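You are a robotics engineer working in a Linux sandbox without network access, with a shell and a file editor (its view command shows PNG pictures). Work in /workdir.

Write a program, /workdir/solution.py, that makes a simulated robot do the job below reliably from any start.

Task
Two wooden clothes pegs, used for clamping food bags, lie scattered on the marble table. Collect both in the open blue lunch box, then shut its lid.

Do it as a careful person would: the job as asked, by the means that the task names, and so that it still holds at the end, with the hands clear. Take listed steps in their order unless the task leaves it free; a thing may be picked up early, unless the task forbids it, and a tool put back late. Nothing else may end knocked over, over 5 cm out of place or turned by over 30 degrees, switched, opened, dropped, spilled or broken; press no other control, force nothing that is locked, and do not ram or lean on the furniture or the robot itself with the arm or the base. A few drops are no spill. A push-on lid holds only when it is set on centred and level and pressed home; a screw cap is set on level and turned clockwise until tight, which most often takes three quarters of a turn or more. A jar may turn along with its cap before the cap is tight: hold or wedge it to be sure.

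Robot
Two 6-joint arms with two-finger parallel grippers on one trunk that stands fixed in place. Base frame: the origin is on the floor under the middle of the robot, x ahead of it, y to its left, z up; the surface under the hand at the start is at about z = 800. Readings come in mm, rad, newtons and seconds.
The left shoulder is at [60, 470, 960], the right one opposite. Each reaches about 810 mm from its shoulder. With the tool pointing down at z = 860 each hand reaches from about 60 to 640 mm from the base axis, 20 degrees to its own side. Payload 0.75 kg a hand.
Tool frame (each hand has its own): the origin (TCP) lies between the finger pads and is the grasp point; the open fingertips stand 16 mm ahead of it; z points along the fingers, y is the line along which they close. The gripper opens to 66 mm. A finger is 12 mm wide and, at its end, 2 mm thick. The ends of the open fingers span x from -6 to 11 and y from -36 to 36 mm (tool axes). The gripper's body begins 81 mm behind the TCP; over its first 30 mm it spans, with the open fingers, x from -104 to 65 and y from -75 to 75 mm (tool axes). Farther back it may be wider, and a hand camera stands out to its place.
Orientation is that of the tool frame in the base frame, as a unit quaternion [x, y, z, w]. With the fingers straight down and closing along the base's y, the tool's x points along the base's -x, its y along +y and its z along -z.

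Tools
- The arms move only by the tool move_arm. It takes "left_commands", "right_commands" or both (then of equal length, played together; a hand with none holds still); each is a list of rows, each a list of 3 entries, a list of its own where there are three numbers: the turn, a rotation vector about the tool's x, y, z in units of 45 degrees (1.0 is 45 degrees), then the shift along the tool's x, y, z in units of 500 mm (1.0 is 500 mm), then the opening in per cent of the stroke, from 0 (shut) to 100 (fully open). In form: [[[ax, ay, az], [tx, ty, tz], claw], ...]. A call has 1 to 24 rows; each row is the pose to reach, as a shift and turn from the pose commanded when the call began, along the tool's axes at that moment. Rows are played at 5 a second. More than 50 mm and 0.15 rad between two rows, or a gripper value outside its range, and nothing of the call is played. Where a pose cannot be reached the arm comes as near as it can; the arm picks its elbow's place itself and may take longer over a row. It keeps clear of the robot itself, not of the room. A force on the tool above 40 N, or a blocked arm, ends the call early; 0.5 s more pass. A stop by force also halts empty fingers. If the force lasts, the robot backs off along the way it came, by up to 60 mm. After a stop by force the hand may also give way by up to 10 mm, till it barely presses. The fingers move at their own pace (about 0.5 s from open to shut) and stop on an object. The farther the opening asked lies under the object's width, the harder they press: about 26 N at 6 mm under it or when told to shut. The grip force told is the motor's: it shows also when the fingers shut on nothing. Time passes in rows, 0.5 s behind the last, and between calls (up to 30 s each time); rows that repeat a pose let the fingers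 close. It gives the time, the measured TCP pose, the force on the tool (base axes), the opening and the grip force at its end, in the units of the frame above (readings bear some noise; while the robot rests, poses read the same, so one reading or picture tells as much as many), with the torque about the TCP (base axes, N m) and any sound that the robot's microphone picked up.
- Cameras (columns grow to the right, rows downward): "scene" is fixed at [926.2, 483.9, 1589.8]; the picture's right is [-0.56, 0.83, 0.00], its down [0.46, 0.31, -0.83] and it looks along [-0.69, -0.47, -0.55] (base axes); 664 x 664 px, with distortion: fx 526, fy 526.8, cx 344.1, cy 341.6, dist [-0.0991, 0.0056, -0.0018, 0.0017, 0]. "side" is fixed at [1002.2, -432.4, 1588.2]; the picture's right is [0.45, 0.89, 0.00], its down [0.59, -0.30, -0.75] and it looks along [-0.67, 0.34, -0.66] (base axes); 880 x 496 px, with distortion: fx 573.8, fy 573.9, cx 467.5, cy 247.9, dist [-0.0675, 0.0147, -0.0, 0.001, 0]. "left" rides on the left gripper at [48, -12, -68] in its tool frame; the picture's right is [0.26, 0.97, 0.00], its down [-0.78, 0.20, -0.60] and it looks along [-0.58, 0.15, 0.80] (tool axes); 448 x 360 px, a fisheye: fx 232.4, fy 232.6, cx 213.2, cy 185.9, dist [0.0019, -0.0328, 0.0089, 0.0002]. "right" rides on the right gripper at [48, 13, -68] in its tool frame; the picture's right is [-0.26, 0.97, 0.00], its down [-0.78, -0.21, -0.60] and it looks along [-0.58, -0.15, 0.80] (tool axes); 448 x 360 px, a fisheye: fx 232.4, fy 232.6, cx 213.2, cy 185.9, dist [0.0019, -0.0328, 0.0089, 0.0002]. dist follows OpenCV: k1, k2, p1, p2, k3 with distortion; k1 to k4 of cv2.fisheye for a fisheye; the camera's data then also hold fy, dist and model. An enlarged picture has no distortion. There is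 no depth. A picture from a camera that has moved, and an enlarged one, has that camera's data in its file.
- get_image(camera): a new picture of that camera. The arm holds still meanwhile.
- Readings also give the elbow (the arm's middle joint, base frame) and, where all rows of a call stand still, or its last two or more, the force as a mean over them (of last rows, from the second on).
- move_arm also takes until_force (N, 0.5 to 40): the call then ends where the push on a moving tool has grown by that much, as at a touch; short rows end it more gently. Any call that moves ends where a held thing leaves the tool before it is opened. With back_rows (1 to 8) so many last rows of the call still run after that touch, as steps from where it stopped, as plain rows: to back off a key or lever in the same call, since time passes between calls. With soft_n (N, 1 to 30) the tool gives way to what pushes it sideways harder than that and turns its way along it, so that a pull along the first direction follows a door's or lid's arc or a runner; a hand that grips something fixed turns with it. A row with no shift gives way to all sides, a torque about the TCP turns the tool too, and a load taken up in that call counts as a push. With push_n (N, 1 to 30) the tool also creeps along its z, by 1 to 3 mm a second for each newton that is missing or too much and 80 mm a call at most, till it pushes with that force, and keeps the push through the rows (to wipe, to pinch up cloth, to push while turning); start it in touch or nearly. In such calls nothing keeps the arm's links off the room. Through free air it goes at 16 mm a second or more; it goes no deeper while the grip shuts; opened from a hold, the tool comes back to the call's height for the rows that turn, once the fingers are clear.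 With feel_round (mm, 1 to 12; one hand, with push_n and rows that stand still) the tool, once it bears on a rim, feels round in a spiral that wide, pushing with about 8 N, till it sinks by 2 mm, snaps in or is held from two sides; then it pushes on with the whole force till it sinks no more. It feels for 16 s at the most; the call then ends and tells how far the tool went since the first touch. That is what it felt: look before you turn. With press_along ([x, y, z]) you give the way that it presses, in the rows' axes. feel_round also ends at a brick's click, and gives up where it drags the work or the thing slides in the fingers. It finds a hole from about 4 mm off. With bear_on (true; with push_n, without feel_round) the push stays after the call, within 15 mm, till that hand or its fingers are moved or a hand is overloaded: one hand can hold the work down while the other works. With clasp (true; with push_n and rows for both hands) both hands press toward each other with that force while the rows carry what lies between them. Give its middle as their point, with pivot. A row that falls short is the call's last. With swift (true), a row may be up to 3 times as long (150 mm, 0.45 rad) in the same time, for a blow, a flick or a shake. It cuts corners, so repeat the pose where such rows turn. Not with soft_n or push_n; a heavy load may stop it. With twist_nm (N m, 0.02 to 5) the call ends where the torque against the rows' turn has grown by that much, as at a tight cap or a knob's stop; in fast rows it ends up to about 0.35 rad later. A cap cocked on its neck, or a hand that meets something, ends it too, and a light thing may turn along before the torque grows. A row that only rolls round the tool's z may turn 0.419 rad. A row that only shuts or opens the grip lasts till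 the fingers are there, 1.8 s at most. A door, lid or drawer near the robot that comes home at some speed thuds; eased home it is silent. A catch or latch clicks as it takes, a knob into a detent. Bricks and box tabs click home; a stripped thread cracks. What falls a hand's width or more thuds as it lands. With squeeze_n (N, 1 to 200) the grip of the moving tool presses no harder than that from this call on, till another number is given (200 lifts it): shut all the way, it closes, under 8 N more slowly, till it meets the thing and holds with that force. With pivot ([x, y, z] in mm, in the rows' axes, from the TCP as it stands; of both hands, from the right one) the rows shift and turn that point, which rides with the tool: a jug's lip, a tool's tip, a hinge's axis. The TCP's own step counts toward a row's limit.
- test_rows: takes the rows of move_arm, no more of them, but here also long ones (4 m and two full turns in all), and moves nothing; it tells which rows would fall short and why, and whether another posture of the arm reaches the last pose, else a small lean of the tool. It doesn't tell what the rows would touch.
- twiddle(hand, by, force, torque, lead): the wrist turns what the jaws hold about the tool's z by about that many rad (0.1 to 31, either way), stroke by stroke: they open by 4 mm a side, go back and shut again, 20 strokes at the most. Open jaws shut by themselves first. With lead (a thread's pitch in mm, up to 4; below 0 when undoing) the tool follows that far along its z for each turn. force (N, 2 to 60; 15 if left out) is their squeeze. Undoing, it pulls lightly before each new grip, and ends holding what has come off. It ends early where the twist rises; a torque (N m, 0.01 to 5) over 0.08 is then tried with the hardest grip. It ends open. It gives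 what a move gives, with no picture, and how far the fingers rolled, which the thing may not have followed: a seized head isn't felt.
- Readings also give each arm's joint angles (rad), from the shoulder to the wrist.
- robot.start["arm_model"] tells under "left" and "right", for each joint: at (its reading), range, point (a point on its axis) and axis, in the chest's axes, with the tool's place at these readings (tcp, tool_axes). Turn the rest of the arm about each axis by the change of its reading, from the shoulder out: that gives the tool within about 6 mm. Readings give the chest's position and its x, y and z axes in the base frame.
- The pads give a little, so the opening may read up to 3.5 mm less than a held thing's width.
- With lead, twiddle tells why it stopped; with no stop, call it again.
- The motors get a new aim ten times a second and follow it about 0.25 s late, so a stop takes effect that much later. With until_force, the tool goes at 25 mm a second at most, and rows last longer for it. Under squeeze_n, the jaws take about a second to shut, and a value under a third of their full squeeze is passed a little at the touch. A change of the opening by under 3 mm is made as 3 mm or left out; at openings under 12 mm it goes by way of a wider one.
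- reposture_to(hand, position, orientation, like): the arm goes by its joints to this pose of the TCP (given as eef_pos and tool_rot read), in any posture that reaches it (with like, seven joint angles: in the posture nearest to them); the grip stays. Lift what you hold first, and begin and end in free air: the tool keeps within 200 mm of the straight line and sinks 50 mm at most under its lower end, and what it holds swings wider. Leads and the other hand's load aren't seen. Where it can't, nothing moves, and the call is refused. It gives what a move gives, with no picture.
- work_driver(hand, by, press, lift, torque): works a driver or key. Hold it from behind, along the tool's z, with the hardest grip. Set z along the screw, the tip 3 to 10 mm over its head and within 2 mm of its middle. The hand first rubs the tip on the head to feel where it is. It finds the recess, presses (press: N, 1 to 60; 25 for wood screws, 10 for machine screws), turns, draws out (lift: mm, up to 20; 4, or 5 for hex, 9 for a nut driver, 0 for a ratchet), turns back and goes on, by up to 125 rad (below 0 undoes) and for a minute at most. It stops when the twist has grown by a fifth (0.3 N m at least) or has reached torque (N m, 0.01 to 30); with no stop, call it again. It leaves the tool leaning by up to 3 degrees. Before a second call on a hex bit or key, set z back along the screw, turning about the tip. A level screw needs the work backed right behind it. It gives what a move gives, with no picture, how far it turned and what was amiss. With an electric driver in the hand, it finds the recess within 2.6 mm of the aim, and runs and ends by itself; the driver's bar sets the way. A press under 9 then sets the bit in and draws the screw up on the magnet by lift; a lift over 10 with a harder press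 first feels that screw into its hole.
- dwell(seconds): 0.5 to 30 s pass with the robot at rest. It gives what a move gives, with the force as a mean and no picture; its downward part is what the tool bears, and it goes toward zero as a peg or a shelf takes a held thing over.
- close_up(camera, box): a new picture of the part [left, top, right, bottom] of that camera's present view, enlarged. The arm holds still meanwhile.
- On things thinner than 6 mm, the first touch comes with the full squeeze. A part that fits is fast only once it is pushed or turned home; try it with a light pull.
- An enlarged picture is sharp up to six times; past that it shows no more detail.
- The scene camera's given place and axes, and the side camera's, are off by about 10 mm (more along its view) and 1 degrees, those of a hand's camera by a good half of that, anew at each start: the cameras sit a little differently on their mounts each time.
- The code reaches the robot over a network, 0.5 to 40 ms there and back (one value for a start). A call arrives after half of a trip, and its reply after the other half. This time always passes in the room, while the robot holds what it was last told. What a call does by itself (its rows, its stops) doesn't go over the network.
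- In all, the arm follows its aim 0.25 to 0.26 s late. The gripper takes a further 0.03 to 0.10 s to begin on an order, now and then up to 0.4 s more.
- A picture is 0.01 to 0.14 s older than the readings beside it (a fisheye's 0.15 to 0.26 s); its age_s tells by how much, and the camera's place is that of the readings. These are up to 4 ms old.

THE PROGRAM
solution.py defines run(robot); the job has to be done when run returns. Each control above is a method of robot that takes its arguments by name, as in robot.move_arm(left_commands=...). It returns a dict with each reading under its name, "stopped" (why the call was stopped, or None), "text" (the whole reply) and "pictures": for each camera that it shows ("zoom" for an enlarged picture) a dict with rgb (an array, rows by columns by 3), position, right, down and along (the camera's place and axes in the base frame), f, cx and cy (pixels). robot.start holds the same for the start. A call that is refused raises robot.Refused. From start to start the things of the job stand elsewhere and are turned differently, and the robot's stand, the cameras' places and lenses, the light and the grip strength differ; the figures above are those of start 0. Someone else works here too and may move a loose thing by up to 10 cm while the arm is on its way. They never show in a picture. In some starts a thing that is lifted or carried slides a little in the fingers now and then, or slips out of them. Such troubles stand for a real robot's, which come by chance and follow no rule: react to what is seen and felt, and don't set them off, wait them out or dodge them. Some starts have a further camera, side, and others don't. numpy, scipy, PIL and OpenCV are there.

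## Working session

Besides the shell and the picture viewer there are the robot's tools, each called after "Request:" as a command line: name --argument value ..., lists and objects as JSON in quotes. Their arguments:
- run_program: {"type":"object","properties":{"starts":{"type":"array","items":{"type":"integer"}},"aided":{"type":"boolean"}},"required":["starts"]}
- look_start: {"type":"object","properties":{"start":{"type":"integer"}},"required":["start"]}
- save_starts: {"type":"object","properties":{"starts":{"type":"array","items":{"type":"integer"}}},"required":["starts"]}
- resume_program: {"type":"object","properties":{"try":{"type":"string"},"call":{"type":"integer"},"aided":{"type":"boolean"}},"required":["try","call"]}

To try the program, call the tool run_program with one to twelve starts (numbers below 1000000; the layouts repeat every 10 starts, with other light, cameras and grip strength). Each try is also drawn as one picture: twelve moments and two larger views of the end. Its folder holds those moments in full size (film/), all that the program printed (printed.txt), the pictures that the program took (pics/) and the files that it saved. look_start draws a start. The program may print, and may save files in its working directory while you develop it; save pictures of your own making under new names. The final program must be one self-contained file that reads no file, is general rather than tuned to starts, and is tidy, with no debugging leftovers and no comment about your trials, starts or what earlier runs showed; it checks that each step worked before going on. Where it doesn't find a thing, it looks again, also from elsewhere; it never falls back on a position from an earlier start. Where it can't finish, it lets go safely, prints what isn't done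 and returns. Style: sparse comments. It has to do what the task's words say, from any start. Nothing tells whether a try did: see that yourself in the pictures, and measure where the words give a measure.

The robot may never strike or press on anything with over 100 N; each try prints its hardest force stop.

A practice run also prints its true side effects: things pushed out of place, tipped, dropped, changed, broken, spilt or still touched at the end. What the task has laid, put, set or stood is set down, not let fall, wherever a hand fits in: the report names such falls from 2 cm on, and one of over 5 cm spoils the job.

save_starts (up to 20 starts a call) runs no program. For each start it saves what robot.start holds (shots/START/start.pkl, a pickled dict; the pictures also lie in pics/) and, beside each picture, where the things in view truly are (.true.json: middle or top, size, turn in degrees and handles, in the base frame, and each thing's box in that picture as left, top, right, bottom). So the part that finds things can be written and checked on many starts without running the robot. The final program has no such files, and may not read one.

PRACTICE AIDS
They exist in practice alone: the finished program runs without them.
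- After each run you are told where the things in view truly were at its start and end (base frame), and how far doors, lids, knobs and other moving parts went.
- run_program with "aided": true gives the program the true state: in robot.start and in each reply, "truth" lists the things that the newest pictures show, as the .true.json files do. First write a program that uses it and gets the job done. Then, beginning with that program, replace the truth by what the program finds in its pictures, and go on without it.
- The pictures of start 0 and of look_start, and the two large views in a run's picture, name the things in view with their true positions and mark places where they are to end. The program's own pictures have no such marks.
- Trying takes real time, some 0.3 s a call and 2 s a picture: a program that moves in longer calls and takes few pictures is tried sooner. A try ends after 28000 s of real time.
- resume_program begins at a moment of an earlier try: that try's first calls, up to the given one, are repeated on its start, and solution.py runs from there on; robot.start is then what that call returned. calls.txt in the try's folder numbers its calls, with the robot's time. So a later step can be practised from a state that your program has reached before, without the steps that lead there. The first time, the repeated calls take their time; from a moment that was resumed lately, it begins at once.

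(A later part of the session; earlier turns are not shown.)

```bash
cd /workdir && cat build.sh && wc -l src/*.py && cat src/e_plan.py
```

```text
#!/bin/bash
cd /workdir
if [ "$1" = final ]; then cat src/*.py > solution.py; else cat src/*.py debug.py > solution.py; fi
python -m py_compile solution.py && wc -l solution.py
  271 src/a_geom.py
  145 src/b_box.py
  100 src/c_peg.py
  247 src/d_arm.py
  256 src/e_plan.py
  415 src/f_job.py
 1434 total


# ---------------------------------------------------------------- choosing poses

RISE, DRAG = 80.0, 50.0
GRASP_WIDTH, RELEASE_WIDTH = 42.0, 28.0


@dataclass
class Plan:
    """A pose at which the hand works, and the way out of it per mm of height."""
    arm: Arm
    position: np.ndarray
    R: np.ndarray
    out: np.ndarray
    width: float
    cost: float

    def above(self, height):
        return self.position + height * self.out

    def following(self, before, now):
        """The same grasp for a peg that is seen to lie a little differently."""
        turn = rot(UP * wrap(now.yaw - before.yaw, np.pi))
        return replace(self, position=now.position + turn @ (self.position - before.position), R=turn @ self.R)


def shortfall(value, wanted):
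    return np.maximum(0, 1 - value / wanted) ** 2


def leanings(tilts, count):
    tilt, toward = grid(np.radians(tilts), np.arange(count) * 2 * np.pi / count)
    return np.r_[0, tilt], np.r_[0, toward]


def cheapest(arm, box, positions, axes, costs, width, held=None, least_gap=6.0, rise=RISE, batch=500):
    """The best of these poses that the arm can reach, and leave by a straight line, clear of the box."""
    if not len(positions):
        return None
    q, spare = arm.posture(positions, axes)
    costs = costs + 2 * shortfall(spare, 30) + 0.12 * q[:, 5] ** 2
    order = np.flatnonzero(spare > 0)
    order = order[np.argsort(costs[order])]
    best = None
    for first in range(0, min(len(order), 12 * batch), batch):
        k = order[first:first + batch]
        if best is not None and costs[k[0]] > best.cost:
            break
        first_gaps = arm.gap(box, positions[k], axes[k], width, held=held)
        k, first_gaps = k[first_gaps > least_gap], first_gaps[first_gaps > least_gap]
        if not len(k):
            continue
        for out in (np.tile(UP, (len(k), 1)), axes[k, :, 2] / axes[k, 2, 2:]):
            gaps = first_gaps
            for height in (0.5 * rise, rise):
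                gaps = np.minimum(gaps, arm.gap(box, positions[k] + height * out, axes[k], width, held=held))
            spare_above = arm.posture(positions[k] + rise * out, axes[k])[1]
            total = costs[k] + 14 * shortfall(gaps, 34) + shortfall(spare_above, 30)
            total[(gaps < least_gap) | (spare_above < 0)] = np.inf
            i = total.argmin()
            if total[i] < (np.inf if best is None else best.cost):
                best = Plan(arm, positions[k[i]], axes[k[i]], out[i], width, total[i])
    return best


def plan_look(arm, box, target, distance, spots):
    """A pose from which the hand's camera has the target in its view and the box hides few of the spots."""
    tilt, toward = leanings([12, 24, 36, 48], 12)
    lean, turn, far = grid(np.arange(len(tilt)), np.radians([0, -35, 35, -70, 70]), [1, 0.85, 1.15, 1.3])
    axes = tool_axes(arm.bearing(target) + turn, tilt[lean], toward[lean])
    positions = target - distance * far[:, None] * (axes @ unit(np.array([-0.12, 0, 1])))
    eyes = (positions + axes @ CAMERA)[:, None, None]
    lines = spots[:, None] + np.linspace(0.05, 0.75, 15)[:, None] * (eyes - spots[:, None])
    hidden = (np.minimum(box.lid_gap(lines), box.body_gap(lines) + 2) < 0).any(2).mean(1)
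    costs = 20 * hidden + 2 * tilt[lean] ** 2 + 12 * (far - 1) ** 2
    keep = positions[:, 2] > TABLE + 170
    return cheapest(arm, box, positions[keep], axes[keep], costs[keep], STROKE, least_gap=30.0, rise=0.0)


def plan_grasp(arm, box, peg, failed, tight):
    """failed: the hand's axes at grasps of this peg that came to nothing. tight: also by its ends, opened less."""
    tilt, toward = leanings([7, 14, 22, 30, 38, 46], 16)
    offsets = [0, -14, 14, -27, 27] if tight else [0, -16, 16]
    lean, flip, skew, along = grid(np.arange(len(tilt)), [0, np.pi], np.radians([0, -18, 18]), offsets)
    axes = tool_axes(peg.yaw + flip + skew, tilt[lean], toward[lean])
    roll, pitch = np.abs(axes[:, 2, 1]), np.abs(axes[:, 2, 0])
    tips = peg.position * LEVEL + along[:, None] * heading(peg.yaw)
    tips[:, 2] = peg.position[2] - PEG_HEIGHT / 2 + 1 + 6 * pitch + 12 * roll
    positions = tips - axes @ [2, 0, TIP]
    # a hand that leans toward the robot keeps off the things at the back of the table
    costs = 30 * roll ** 2 + 7 * pitch ** 2 + 16 * skew ** 2 + (along / 16) ** 2 * 1.5 - 2.5 * axes[:, 0, 2]
    body = positions[:, None, 2] + axes[:, 2] @ HAND_BODY.T
    keep = (roll < 0.53) & (body.min(1) > TABLE + 22)
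    costs += 6 * shortfall(body.min(1) - TABLE, 85) + 10 * tight
    for R in failed:
        costs += 6 * shortfall(np.linalg.norm(rotvec(R.T @ axes), axis=1), 0.8)
    width, least_gap = (RELEASE_WIDTH, 0.0) if tight else (GRASP_WIDTH, 3.0)
    return cheapest(arm, box, positions[keep], axes[keep], costs[keep], width, least_gap=least_gap)


def plan_drag(arm, box, peg):
    """Shut fingertips on top of a peg that lies too near the box to be gripped."""
    away = box.outward(peg.position)
    tilt, toward = leanings([20, 30, 40, 50], 16)
    lean, yaw, along = grid(np.arange(len(tilt)), np.arange(12) * np.pi / 6, [0, -20, 20])
    axes = tool_axes(yaw, tilt[lean], toward[lean])
    positions = peg.position + PEG_HEIGHT / 2 * UP + along[:, None] * heading(peg.yaw) - axes @ [2, 0, TIP]
    body = (positions[:, None, 2] + axes[:, 2] @ HAND_BODY.T).min(1) - TABLE
    keep = (body > 22) & (arm.posture(positions + DRAG * away, axes)[1] > 0)
    costs = 32 + 4 * tilt[lean] ** 2 + 3 * (along / 20) ** 2 - 3 * axes[:, :, 0] @ away + 6 * shortfall(body, 85)
    return cheapest(arm, box, positions[keep], axes[keep], costs[keep], 0.0, least_gap=-2.0)


def peg_in_hand(position, R, peg):
    """Points along the peg, in tool axes, once the fingers have drawn it into their plane."""
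    along = unit(np.cross(R[:, 1], UP))
    return (peg.position + np.outer(np.linspace(-0.5, 0.5, 5), PEG_LENGTH * along) - position) @ R * [1, 0, 1]


def plan_setting(arm, box, held, spots, spot_costs, room, floor):
    """Where and how to lay the held peg down. room tells for points of the peg how far they are from trouble."""
    tilt, toward = leanings([8, 16, 24, 32, 40], 12)
    lean, yaw = grid(np.arange(len(tilt)), box.yaw + np.arange(24) * np.pi / 12)
    axes = tool_axes(yaw, tilt[lean], toward[lean])
    peg = (held - held.mean(0)) @ np.swapaxes(axes, 1, 2)
    tips = (finger_points(PEG_WIDTH, [0]) - held.mean(0)) @ np.swapaxes(axes, 1, 2)
    fall = np.maximum(-peg[..., 2].min(1), -tips[..., 2].min(1) - PEG_HEIGHT / 2)
    turn_costs = 3 * tilt[lean] ** 2 + (fall / 8) ** 2 + 6 * axes[:, 2, 1] ** 2
    a, s = grid(np.flatnonzero(fall < 15), np.arange(len(spots)))
    margins = room(spots[s, None] + peg[a]).min(1)
    a, s, margins = a[margins > 12], s[margins > 12], margins[margins > 12]
    middles = spots[s] * LEVEL + np.outer(floor + PEG_HEIGHT / 2 + fall[a], UP)
    costs = turn_costs[a] + spot_costs[s] + 10 * shortfall(margins, 38)
    return cheapest(arm, box, middles - axes[a] @ held.mean(0), axes[a], costs, RELEASE_WIDTH, held)


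def plan_in_box(arm, box, held, taken):
    """taken: cells of the box's floor on which something lies already."""
    u, v = grid(np.arange(-66, 67, 22), [-34, -22, -10, 2, 16])
    spots = box.at(np.c_[u, v, np.zeros(len(u))])

    def room(points):
        q = box.local(points)
        margin = -rounded_rect(q[..., 0], q[..., 1], BOX_INSIDE, BOX_CORNER)
        return np.minimum(margin, 3 + KDTree(taken).query(q[..., :2])[0]) if len(taken) else margin

    # the first peg goes toward an end of the box, which leaves room for the second
    costs = np.zeros(len(u)) if len(taken) else 0.6 * shortfall(np.abs(u), 44)
    return plan_setting(arm, box, held, spots, costs, room, TABLE + BOX_FLOOR)


def plan_hand_over(arm, box, held, origin, taken):
    """A place on the table between the peg and the box, from which the other arm can take it."""
    x, y = grid(np.linspace(origin[0], box.x, 3), np.arange(-220, 221, 40))
    spots = np.c_[x, y, np.full(len(x), TABLE)]
    far = np.linalg.norm(spots[:, :2] - arm.shoulder[:2] * [1, -1], axis=1)
    costs = (np.maximum(far - 540, 0) / 40) ** 2 + (np.maximum(350 - x, 0) / 40) ** 2

    def room(points):
        q = box.local(points)
        margin = rounded_rect(q[..., 0], q[..., 1] - 30, (105, 100), BOX_CORNER) - 30
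        return np.min([margin] + [np.linalg.norm(points - place, axis=-1) - 55 for place in taken], axis=0)

    return plan_setting(arm, box, held, spots, costs, room, TABLE)


def plan_press(arm, box, reach_out):
    tilt, toward = leanings([8, 16, 24, 32, 40], 12)
    lean, yaw, u = grid(np.arange(len(tilt)), np.arange(8) * np.pi / 4, [0, -25, 25, -50, 50])
    axes = tool_axes(yaw, tilt[lean], toward[lean])
    tips = replace(box, lid=0.0).on_lid(np.c_[u, np.full(len(u), reach_out), np.full(len(u), LID_DEPTH)])
    positions = tips - axes @ [2, 0, TIP]
    keep = arm.posture(positions - 35 * UP, axes)[1] > 0
    costs = 14 * tilt[lean] ** 2 + (u / 50) ** 2
    plan = cheapest(arm, NOWHERE, positions[keep], axes[keep], costs[keep], 0)
    return plan and replace(plan, out=UP)


@dataclass
class Stroke:
    """The hand comes in from entry to start behind the lid, then carries the lid along the arc."""
    arm: Arm
    R: np.ndarray
    entry: np.ndarray
    start: np.ndarray
    arc: np.ndarray
    cost: float


SHUT_FINGERS = np.unique(finger_points(0, np.arange(0, 76, 5)), axis=0) - [2, 0, TIP]


def standoff(box, axes, u, out):
    """How far off the hinge's plane the fingertips are when the shut fingers first touch the lid from behind."""
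    x, y, z = np.moveaxis(SHUT_FINGERS @ np.swapaxes(box.lid_axes @ axes, -1, -2), -1, 0)
    edge = rounded_rect(x + u[..., None], y + out[..., None] - LID_MIDDLE, BOX_HALF, BOX_CORNER)
    face = LID_DEPTH - 7.5 * np.clip(1 + edge / 11, 0, 1) ** 2 - 6 * np.maximum(edge, 0)
    return (face - z).max(-1)


def plan_stroke(arm, box):
    plan = search_stroke(arm, box, leanings([15, 30, 42, 54, 66], 20), [0, -40, 40, -72, 72])
    if plan and plan.cost < 10:
        return plan
    return best_of([plan, search_stroke(arm, box, leanings([45, 55, 65, 75], 40), [-72, 72, -85, 85])])


def search_stroke(arm, box, leans, places):
    """The box is light: it slides unless the fingers meet the lid's face or side edge and push the way it swings."""
    tilt, toward = leans
    lean, yaw, u, out = grid(np.arange(len(tilt)), np.arange(12) * np.pi / 6, places, [78.0, 96.0, 112.0])
    axes, angles = tool_axes(yaw, tilt[lean], toward[lean]), np.linspace(box.lid, max(box.lid - 0.95, 0.12), 8)

    def pose(k, lid, off=0.0, scoop=0.0):
        turned = replace(box, lid=lid)
        depth = standoff(turned, axes[k], u[k], out[k] + scoop) + off
        return turned.on_lid(np.stack([u[k], out[k] + scoop, depth], -1)) - axes[k] @ [2, 0, TIP]

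    roughly = box.on_lid(np.c_[u, out, np.full(len(u), LID_DEPTH + 25)]) - TIP * axes[:, :, 2]
    k = np.flatnonzero((arm.posture(roughly, axes)[1] > 0) & (np.abs(u) + out < 183))
    if not len(k):
        return None
    lower, middle, higher = (standoff(box, axes[k], u[k], out[k] + step) for step in (-16, 0, 12))
    left, right = (standoff(box, axes[k], u[k] + step, out[k]) for step in (-12, 12))
    slope = np.arctan(np.maximum((lower - middle) / 16, (middle - higher) / 12))
    sideways = np.arctan(np.abs(right - left) / 24)
    start = pose(k, box.lid, 26)
    entry = start - 75 * axes[k, :, 2]
    lowest = (start[:, None, 2] + axes[k, 2] @ HAND_BODY.T).min(1) - TABLE
    q, spare = arm.posture(start, axes[k])
    for other in (entry, pose(k, angles[3]), pose(k, angles[-1]), pose(k, angles[-1]) + 50 * UP):
        spare = np.minimum(spare, arm.posture(other, axes[k])[1])
    costs = 22 * np.maximum(slope, 0) ** 2 + 2.5 * sideways ** 2
    costs += 0.8 * (u[k] / 72) ** 2 + 3 * (np.abs(u[k]) > 80) + ((112 - out[k]) / 34) ** 2
    costs += 40 * shortfall(lowest, 150) + 2 * shortfall(spare, 30) + 0.12 * q[:, 5] ** 2 + 0.6 * q[:, 3] ** 2
    order = np.flatnonzero((spare > 0) & (lowest > 60))
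    order = order[np.argsort(costs[order])][:1500]
    if not len(order):
        return None
    k, start, entry, costs = k[order], start[order], entry[order], costs[order]
    gaps = np.min([arm.gap(box, p, axes[k], 0) for p in (start, (start + entry) / 2, entry)], axis=0)
    body = HAND_BODY @ np.swapaxes(axes[k], 1, 2)
    body_gaps = np.min([replace(box, lid=lid).lid_gap(pose(k, lid)[:, None] + body).min(1)
                        for lid in angles[[0, 3, 7]]], axis=0)
    costs = costs + 20 * shortfall(gaps, 20) + 12 * shortfall(body_gaps, 25)
    i = np.where(gaps < 6, np.inf, costs).argmin()
    if gaps[i] < 6:
        return None
    scoops = np.interp(box.lid - angles, [0, 0.4, 0.95], [0, 8, 0])
    arc = np.array([pose(k[i:i + 1], lid, 0, scoop)[0] for lid, scoop in zip(angles, scoops)])
    return Stroke(arm, axes[k[i]], entry[i], start[i], arc, costs[i])


def best_of(plans):
    return min((plan for plan in plans if plan is not None), key=lambda plan: plan.cost, default=None)
```

```bash
cd /workdir && cat src/f_job.py
```

```text
# ---------------------------------------------------------------- what the cameras tell

FIXED_SPREAD = np.array([7, 7, 7, 0.012, 0.012, 0.012])
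HAND_SPREAD = np.array([7, 7, 7, 0.05, 0.05, 0.04])
NEARLY_SHUT = np.radians(12)


class Scene:
    """Takes the pictures, and keeps the box and the cameras' errors up to date."""

    def __init__(self, robot, arms):
        self.robot, self.arms = robot, arms
        self.fixed = [c for c in ("scene", "side") if c in robot.start["pictures"]]
        self.priors = {c: (np.zeros(6), FIXED_SPREAD) for c in self.fixed}
        self.box = NOWHERE
        self.box_found = self.lid_touched = False

    def view(self, camera, picture=None):
        arm = self.arms.get(camera)
        if picture is None:
            if arm:
                arm.wait()
            picture = self.robot.get_image(camera=camera)["pictures"][camera]
        if arm:
            return View(camera, picture, arm.reading[0], arm.error, arm.parts(True))
        parts = [part for other in self.arms.values() for part in other.parts(False)]
        return View(camera, picture, np.array(picture["position"]), self.priors[camera][0], parts)

    def look(self, arm=None, calibrate=False):
        """New views, the arm's own first. calibrate: its camera has the whole box in view."""
        views = [self.view(c) for c in ([arm.side] if arm else []) + self.fixed]
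        errors = self.locate_box(views)
        if calibrate and arm.side in errors:
            if not any(other.calibrated for other in self.arms.values()):
                self.priors.update({c: (errors[c], FIXED_SPREAD / 12) for c in self.fixed if c in errors})
            arm.calibrated = True
        return views

    def locate_box(self, views):
        outlines = [o for o in map(Outline, views) if o.firm.sum() >= 15]
        if not outlines:
            return {}
        priors = dict(self.priors)
        for side, arm in self.arms.items():
            priors[side] = arm.error, HAND_SPREAD * (0.4 if arm.calibrated else 1)
        lids, lid_spread = ([self.box.lid, 1.2, 0.04], 1.0) if self.lid_touched else ([LID_OPEN], 0.02)
        fits = [fit_box(replace(self.box, lid=lid), outlines, priors, lid_spread)[:2] for lid in lids if self.box_found]
        shares = [judged(box, outlines, errors) for box, errors in fits]
        if max(shares, default=0) < 0.88:
            fits.append(search_box(outlines, priors, lids, lid_spread))
            shares.append(judged(fits[-1][0], outlines, fits[-1][1]))
        box, errors = fits[np.argmax(shares)]
        if max(shares) < 0.6:
            judged(box, outlines, {camera: prior[0] for camera, prior in priors.items()})
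            return {}
        judged(box, outlines, errors)
        if box.lid < NEARLY_SHUT:  # a shut box looks the same from front and back
            box.yaw = self.box.yaw + wrap(box.yaw - self.box.yaw, np.pi)
        self.box, self.box_found = box, True
        for side in errors.keys() & self.arms.keys():
            self.arms[side].error = errors[side]
        return errors

    def loose_pegs(self, views):
        """Sightings outside the box. A hand's camera counts for less from afar."""
        pegs = []
        for view in views:
            for peg in find_pegs(view):
                if view.on_hand:
                    peg.likeness *= bell(max(np.linalg.norm(peg.position - view.pivot), 330), 330, 130)
                pegs.append(peg)
        return [peg for peg in pegs if not self.box.covers(peg.position)]

    def sight(self, view, peg):
        """The peg as a hand's camera shows it from close by. A part of it will do if it lies where expected."""
        x, y, _ = peg.position
        found = find_pegs(view, ((x - 190, x + 190), (y - 190, y + 190)), 1.0)
        for seen in sorted(found, key=lambda seen: np.linalg.norm(seen.position - peg.position)):
            if self.box.covers(seen.position):
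                continue
            if seen.whole and seen.likeness > 0.45:
                return seen
            if seen.length < PEG_LENGTH and seen.likeness > 0.08 and seen.matches(peg, 36):
                along, slack = heading(seen.yaw), (PEG_LENGTH - seen.length) / 2
                shift = np.clip(along @ (peg.position - seen.position), -slack, slack)
                return replace(seen, position=seen.position + shift * along, whole=False)
        return None

    def blind_spots(self):
        """Places on the table that the box hides from the fixed cameras."""
        eyes = [self.robot.start["pictures"][c]["position"] for c in self.fixed]
        ways = [unit((self.box.centre - eye) * LEVEL) for eye in eyes] + [self.box.axes[1]]
        return [self.box.centre + 170 * way for way in ways]


# ---------------------------------------------------------------- the job

PEG_COUNT = 2
HAND_OVER_COST = 14.0
SURE = 0.78


class Job:
    def __init__(self, robot):
        self.robot = robot
        self.sounds = []
        self.arms = {side: Arm(robot, side, self.sounds) for side in ("left", "right")}
        self.scene = Scene(robot, self.arms)
        self.active = None
        self.taken = np.zeros((0, 2))
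        self.lifted = self.laid_in_box = self.seen_in_box = 0
        self.hand_over_cost = HAND_OVER_COST
        self.sightings, self.misses = [], []
        self.last_grasp = None

    @property
    def box(self):
        return self.scene.box

    def park(self, arm):
        position, R = arm.rest_pose()
        if np.linalg.norm(arm.position - position) > 40:
            arm.travel(self.box, position, R)

    def make_way(self, arm):
        for other in self.arms.values():
            if other is not arm:
                self.park(other)
        self.active = arm

    def take_turn(self, arm):
        self.make_way(arm)
        if not arm.calibrated:
            self.look_into_box([arm])

    def nearest_first(self, point):
        return sorted(self.arms.values(), key=lambda arm: arm.distance(point))

    # ---- looking about

    def look_from(self, arms, target, distance, spots, calibrate=False):
        for arm in arms:
            plan = plan_look(arm, self.box, target, distance, spots)
            if plan:
                self.make_way(arm)
                arm.travel(self.box, plan.position, plan.R)
                if arm.width < 4:
                    arm.grip(RELEASE_WIDTH)
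                return self.scene.look(arm, calibrate)
        return []

    def look_into_box(self, arms):
        u, v = grid([-70, 0, 70], [-35, 0, 35])
        return self.look_from(arms, self.box.at([0, 15, 40]), 270.0, self.box.at(np.c_[u, v, np.full(9, 8)]), True)

    def look_over(self, place):
        spots = place + 5 * UP + 35 * heading(np.arange(6) * np.pi / 3)
        return self.look_from(self.nearest_first(place), place, 230.0, spots)

    def find_box(self):
        self.scene.locate_box([self.scene.view(c, picture) for c, picture in self.robot.start["pictures"].items()])
        for y in (-200, 200, -480, 480):
            if not self.scene.box_found:
                self.look_over(np.array([420, y, TABLE + 90]))
        if not self.scene.box_found:
            raise Stuck("the lunch box was not found")
        self.look_into_box(self.nearest_first(self.box.centre))

    def candidates(self, views):
        pegs = self.scene.loose_pegs(views)
        self.sightings += [peg.position for peg in pegs if peg.likeness > 0.3]
        for peg in pegs:
            peg.likeness *= 0.9 ** len(self.missed(peg))
        return sorted(pegs, key=lambda peg: -peg.likeness)

    def missed(self, peg):
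        return [R for position, R in self.misses if np.linalg.norm(peg.position - position) < 30]

    def find_peg(self):
        self.sightings = []
        pegs = self.candidates(self.scene.look(self.active))
        if not pegs or pegs[0].likeness < SURE:
            self.make_way(None)
            pegs = self.candidates(self.scene.look())
        if pegs and pegs[0].likeness >= SURE:
            return pegs[0]
        places = [peg.position * LEVEL + TABLE * UP for peg in pegs[:3] if peg.likeness > 0.25]
        places += self.scene.blind_spots() + [np.array([410, y, TABLE]) for y in (-520, -260, 0, 260, 520)]
        best = None
        for place in places:
            for peg in self.candidates(self.look_over(place)[:1])[:1]:
                if peg.likeness >= SURE:
                    return peg
                if peg.whole and peg.likeness > (best.likeness if best else 0.5):
                    best = peg
        return best

    def count_in_box(self):
        arms = sorted(self.nearest_first(self.box.centre), key=lambda arm: arm is not self.active)
        views = self.look_into_box(arms)[:1]
        if not views:
            self.make_way(None)
            views = self.scene.look()
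        found = [wood_in_box(view, self.box) for view in views]
        self.taken, self.seen_in_box = max(found, key=lambda wood: len(wood[0]))

    # ---- pegs

    def choose_grasp(self, peg):
        plans, solid = [], replace(self.box, solid=True)
        for tight in (False, True):
            for arm in self.arms.values():
                grasp = plan_grasp(arm, solid, peg, self.missed(peg), tight)
                if grasp:
                    put = plan_in_box(arm, self.box, peg_in_hand(grasp.position, grasp.R, peg), self.taken)
                    onward = min(put.cost if put else np.inf, self.hand_over_cost)
                    plans.append(replace(grasp, cost=grasp.cost + onward))
            if any(plan.cost < 22 for plan in plans):
                return best_of(plans)
        if self.box.covers(peg.position - DRAG * self.box.outward(peg.position)):
            plans += [plan_drag(arm, solid, peg) for arm in self.arms.values()]
        return best_of(plans)

    def adjusted(self, plan, before, now, reach):
        """The grasp moved along with the peg, unless that is gone or lies too differently for it."""
        if now is None or not now.matches(before, reach):
            return None
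        plan = plan.following(before, now)
        gap = plan.arm.gap(replace(self.box, solid=True), plan.position, plan.R, plan.width)
        return plan if gap > -4 else None

    def pick(self, peg):
        """Come down on the peg in steps, looking between them. Tells whether it is held."""
        for _ in range(4):
            first = self.choose_grasp(peg)
            if first is None:
                break
            arm = first.arm
            self.take_turn(arm)
            box = self.box
            arm.grip(first.width)
            arm.travel(box, first.above(RISE), first.R)
            seen = self.scene.sight(self.scene.look(arm)[0], peg)
            second = self.adjusted(first, peg, seen, 28)
            if second and self.box.shift_from(box) < 10:
                peg = seen
                arm.close_in(second.above(RISE - 15), second.R)
                arm.close_in(second.above(32), second.R)
                seen = self.scene.sight(self.scene.view(arm.side), peg)
                last = self.adjusted(second, peg, seen, 15)
                if last and last.width == 0:
                    self.drag(last)
                    return False
                if last and (peg.whole or seen.whole) and self.grasp(last, seen):
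                    return True
                arm.move_to(second.above(RISE), second.R)
                self.scene.look()
                seen = None if last else seen
            if seen is None:
                break
            peg = seen
        self.misses.append((peg.position, first.R if first else FINGERS_DOWN))
        return False

    def grasp(self, plan, peg):
        arm = plan.arm
        arm.close_in(plan.above(16), plan.R)
        arm.touch_down(plan)
        # a little pressure keeps slanting fingers on the table as they close
        arm.bear_down(7 * arm.give + min(16 * abs(plan.R[2, 1]), 12 * arm.give))
        arm.grip(0)
        if not 6 < arm.width < PEG_WIDTH + 1.5:
            arm.grip(plan.width)
            return False
        arm.held, self.last_grasp = peg_in_hand(arm.position, arm.R, peg), plan
        self.lifted += 1
        arm.move_to(plan.above(RISE), plan.R, 80.0)
        return True

    def drag(self, plan):
        arm = plan.arm
        arm.settle(plan.above(16), plan.R, 2.0)
        if arm.touch_down(plan) < 10:
            arm.bear_down(6 * arm.give)
            arm.shift(DRAG * self.box.outward(plan.position), 30.0)
        arm.move_to(arm.position + RISE * plan.out, plan.R, 70.0)

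    def set_down(self, plan, slack):
        """From over the plan's pose. The fingers open only where the hand gets within slack of it."""
        arm = plan.arm
        arm.settle(plan.above(RISE - 10), plan.R)
        arm.close_in(plan.above(45), plan.R)
        arm.close_in(plan.above(22), plan.R)
        if arm.touch_down(plan) < slack:
            arm.held = None
            arm.grip(plan.width)
        arm.move_to(plan.above(RISE), plan.R, 70.0)
        return arm.held is None

    def deliver(self, arm):
        for attempt in range(5):
            box = self.box
            plan = plan_in_box(arm, box, arm.held, self.taken)
            if plan is None or plan.cost > self.hand_over_cost + 3:
                plan = plan_hand_over(arm, box, arm.held, self.last_grasp.position, self.sightings) or plan
            if plan is None:
                break
            arm.travel(box, plan.above(RISE), plan.R, low=True)
            view = self.scene.look(arm)[0]
            if self.box.shift_from(box) > 10:
                self.taken = wood_in_box(view, self.box)[0]
            elif self.set_down(plan, 12 + 3 * attempt):
                inside = box.covers(plan.position)
                self.laid_in_box += inside
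                self.hand_over_cost = HAND_OVER_COST + (0 if inside else self.hand_over_cost)
                return
        raise Stuck("found no way to set the peg down in the box")

    def collect(self):
        for _ in range(14):
            if self.lifted:
                self.count_in_box()
            if min(self.lifted, self.seen_in_box) >= PEG_COUNT:
                return
            peg = self.find_peg()
            if peg is None:
                break
            with suppress(Slipped):
                if self.pick(peg):
                    self.deliver(self.active)
        self.count_in_box()
        if max(self.seen_in_box, self.laid_in_box) < PEG_COUNT:
            raise Stuck("a peg was not found or could not be picked up")

    # ---- the lid

    def approach(self, planner, entry):
        """Bring a shut hand to the best plan's entry. If the box has moved meanwhile, count again and go again."""
        for _ in range(4):
            box = self.box
            plan = best_of(planner(arm, box) for arm in self.arms.values())
            if plan is None:
                break
            self.take_turn(plan.arm)
            plan.arm.grip(0)
            plan.arm.travel(self.box, entry(plan), plan.R)
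            self.scene.look(plan.arm)
            if self.box.shift_from(box) < 10:
                return plan
            if not self.scene.lid_touched:
                self.collect()
        raise Stuck("the lid is out of reach")

    def swing_lid(self):
        stroke = self.approach(plan_stroke, lambda plan: plan.entry)
        arm = stroke.arm
        arm.close_in((stroke.entry + stroke.start) / 2, stroke.R)
        arm.settle(stroke.start, stroke.R)
        self.scene.lid_touched = True
        arm.follow(arm.aim[0] + stroke.arc - arm.position, [arm.aim[1]] * len(stroke.arc), 45.0)
        arm.move_to(stroke.arc[-1] + 50 * UP, stroke.R)
        self.scene.look()

    def clicked(self):
        return any("click" in sound for sound in self.sounds)

    def press_lid(self, reach_out):
        plan = self.approach(lambda arm, box: plan_press(arm, box, reach_out), lambda plan: plan.above(RISE))
        arm = plan.arm
        arm.close_in(plan.above(45), plan.R)
        arm.close_in(plan.above(20), plan.R)
        arm.touch_down(replace(plan, position=plan.above(6)))
        for _ in range(14):
            if self.clicked() or arm.force[2] > 35 or arm.bear_down(4 * arm.give):
                break
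        arm.move_to(arm.position + RISE * UP, plan.R, 70.0)
        self.scene.look()

    def shut(self):
        self.sounds.clear()
        reaches = [114.0, 122.0, 106.0, 122.0]
        for _ in range(9):
            if self.box.lid > NEARLY_SHUT:
                self.swing_lid()
            elif self.clicked():
                return
            elif reaches:
                self.press_lid(reaches.pop(0))
        raise Stuck("the lid did not come down" if self.box.lid > NEARLY_SHUT else "its catch did not click")

    def leave(self):
        for arm in self.arms.values():
            try:
                if arm.held is not None:
                    arm.travel(self.box, self.last_grasp.above(RISE), self.last_grasp.R, low=True)
                    self.set_down(self.last_grasp, 20)
                self.park(arm)
            except (Stuck, Slipped, self.robot.Refused):
                print(f"The {arm.side} arm could not be drawn back.")


def run(robot):
    job = Job(robot)
    left_to_do = "the pegs are not both in the box and its lid is open"
    try:
        job.find_box()
        job.collect()
        left_to_do = "the pegs are in the box, but its lid is not shut tight"
        job.shut()
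        print("Both pegs are in the lunch box and its lid is shut.")
    except (Stuck, robot.Refused) as reason:
        print(f"Not done: {left_to_do} ({reason}).")
    job.leave()
```

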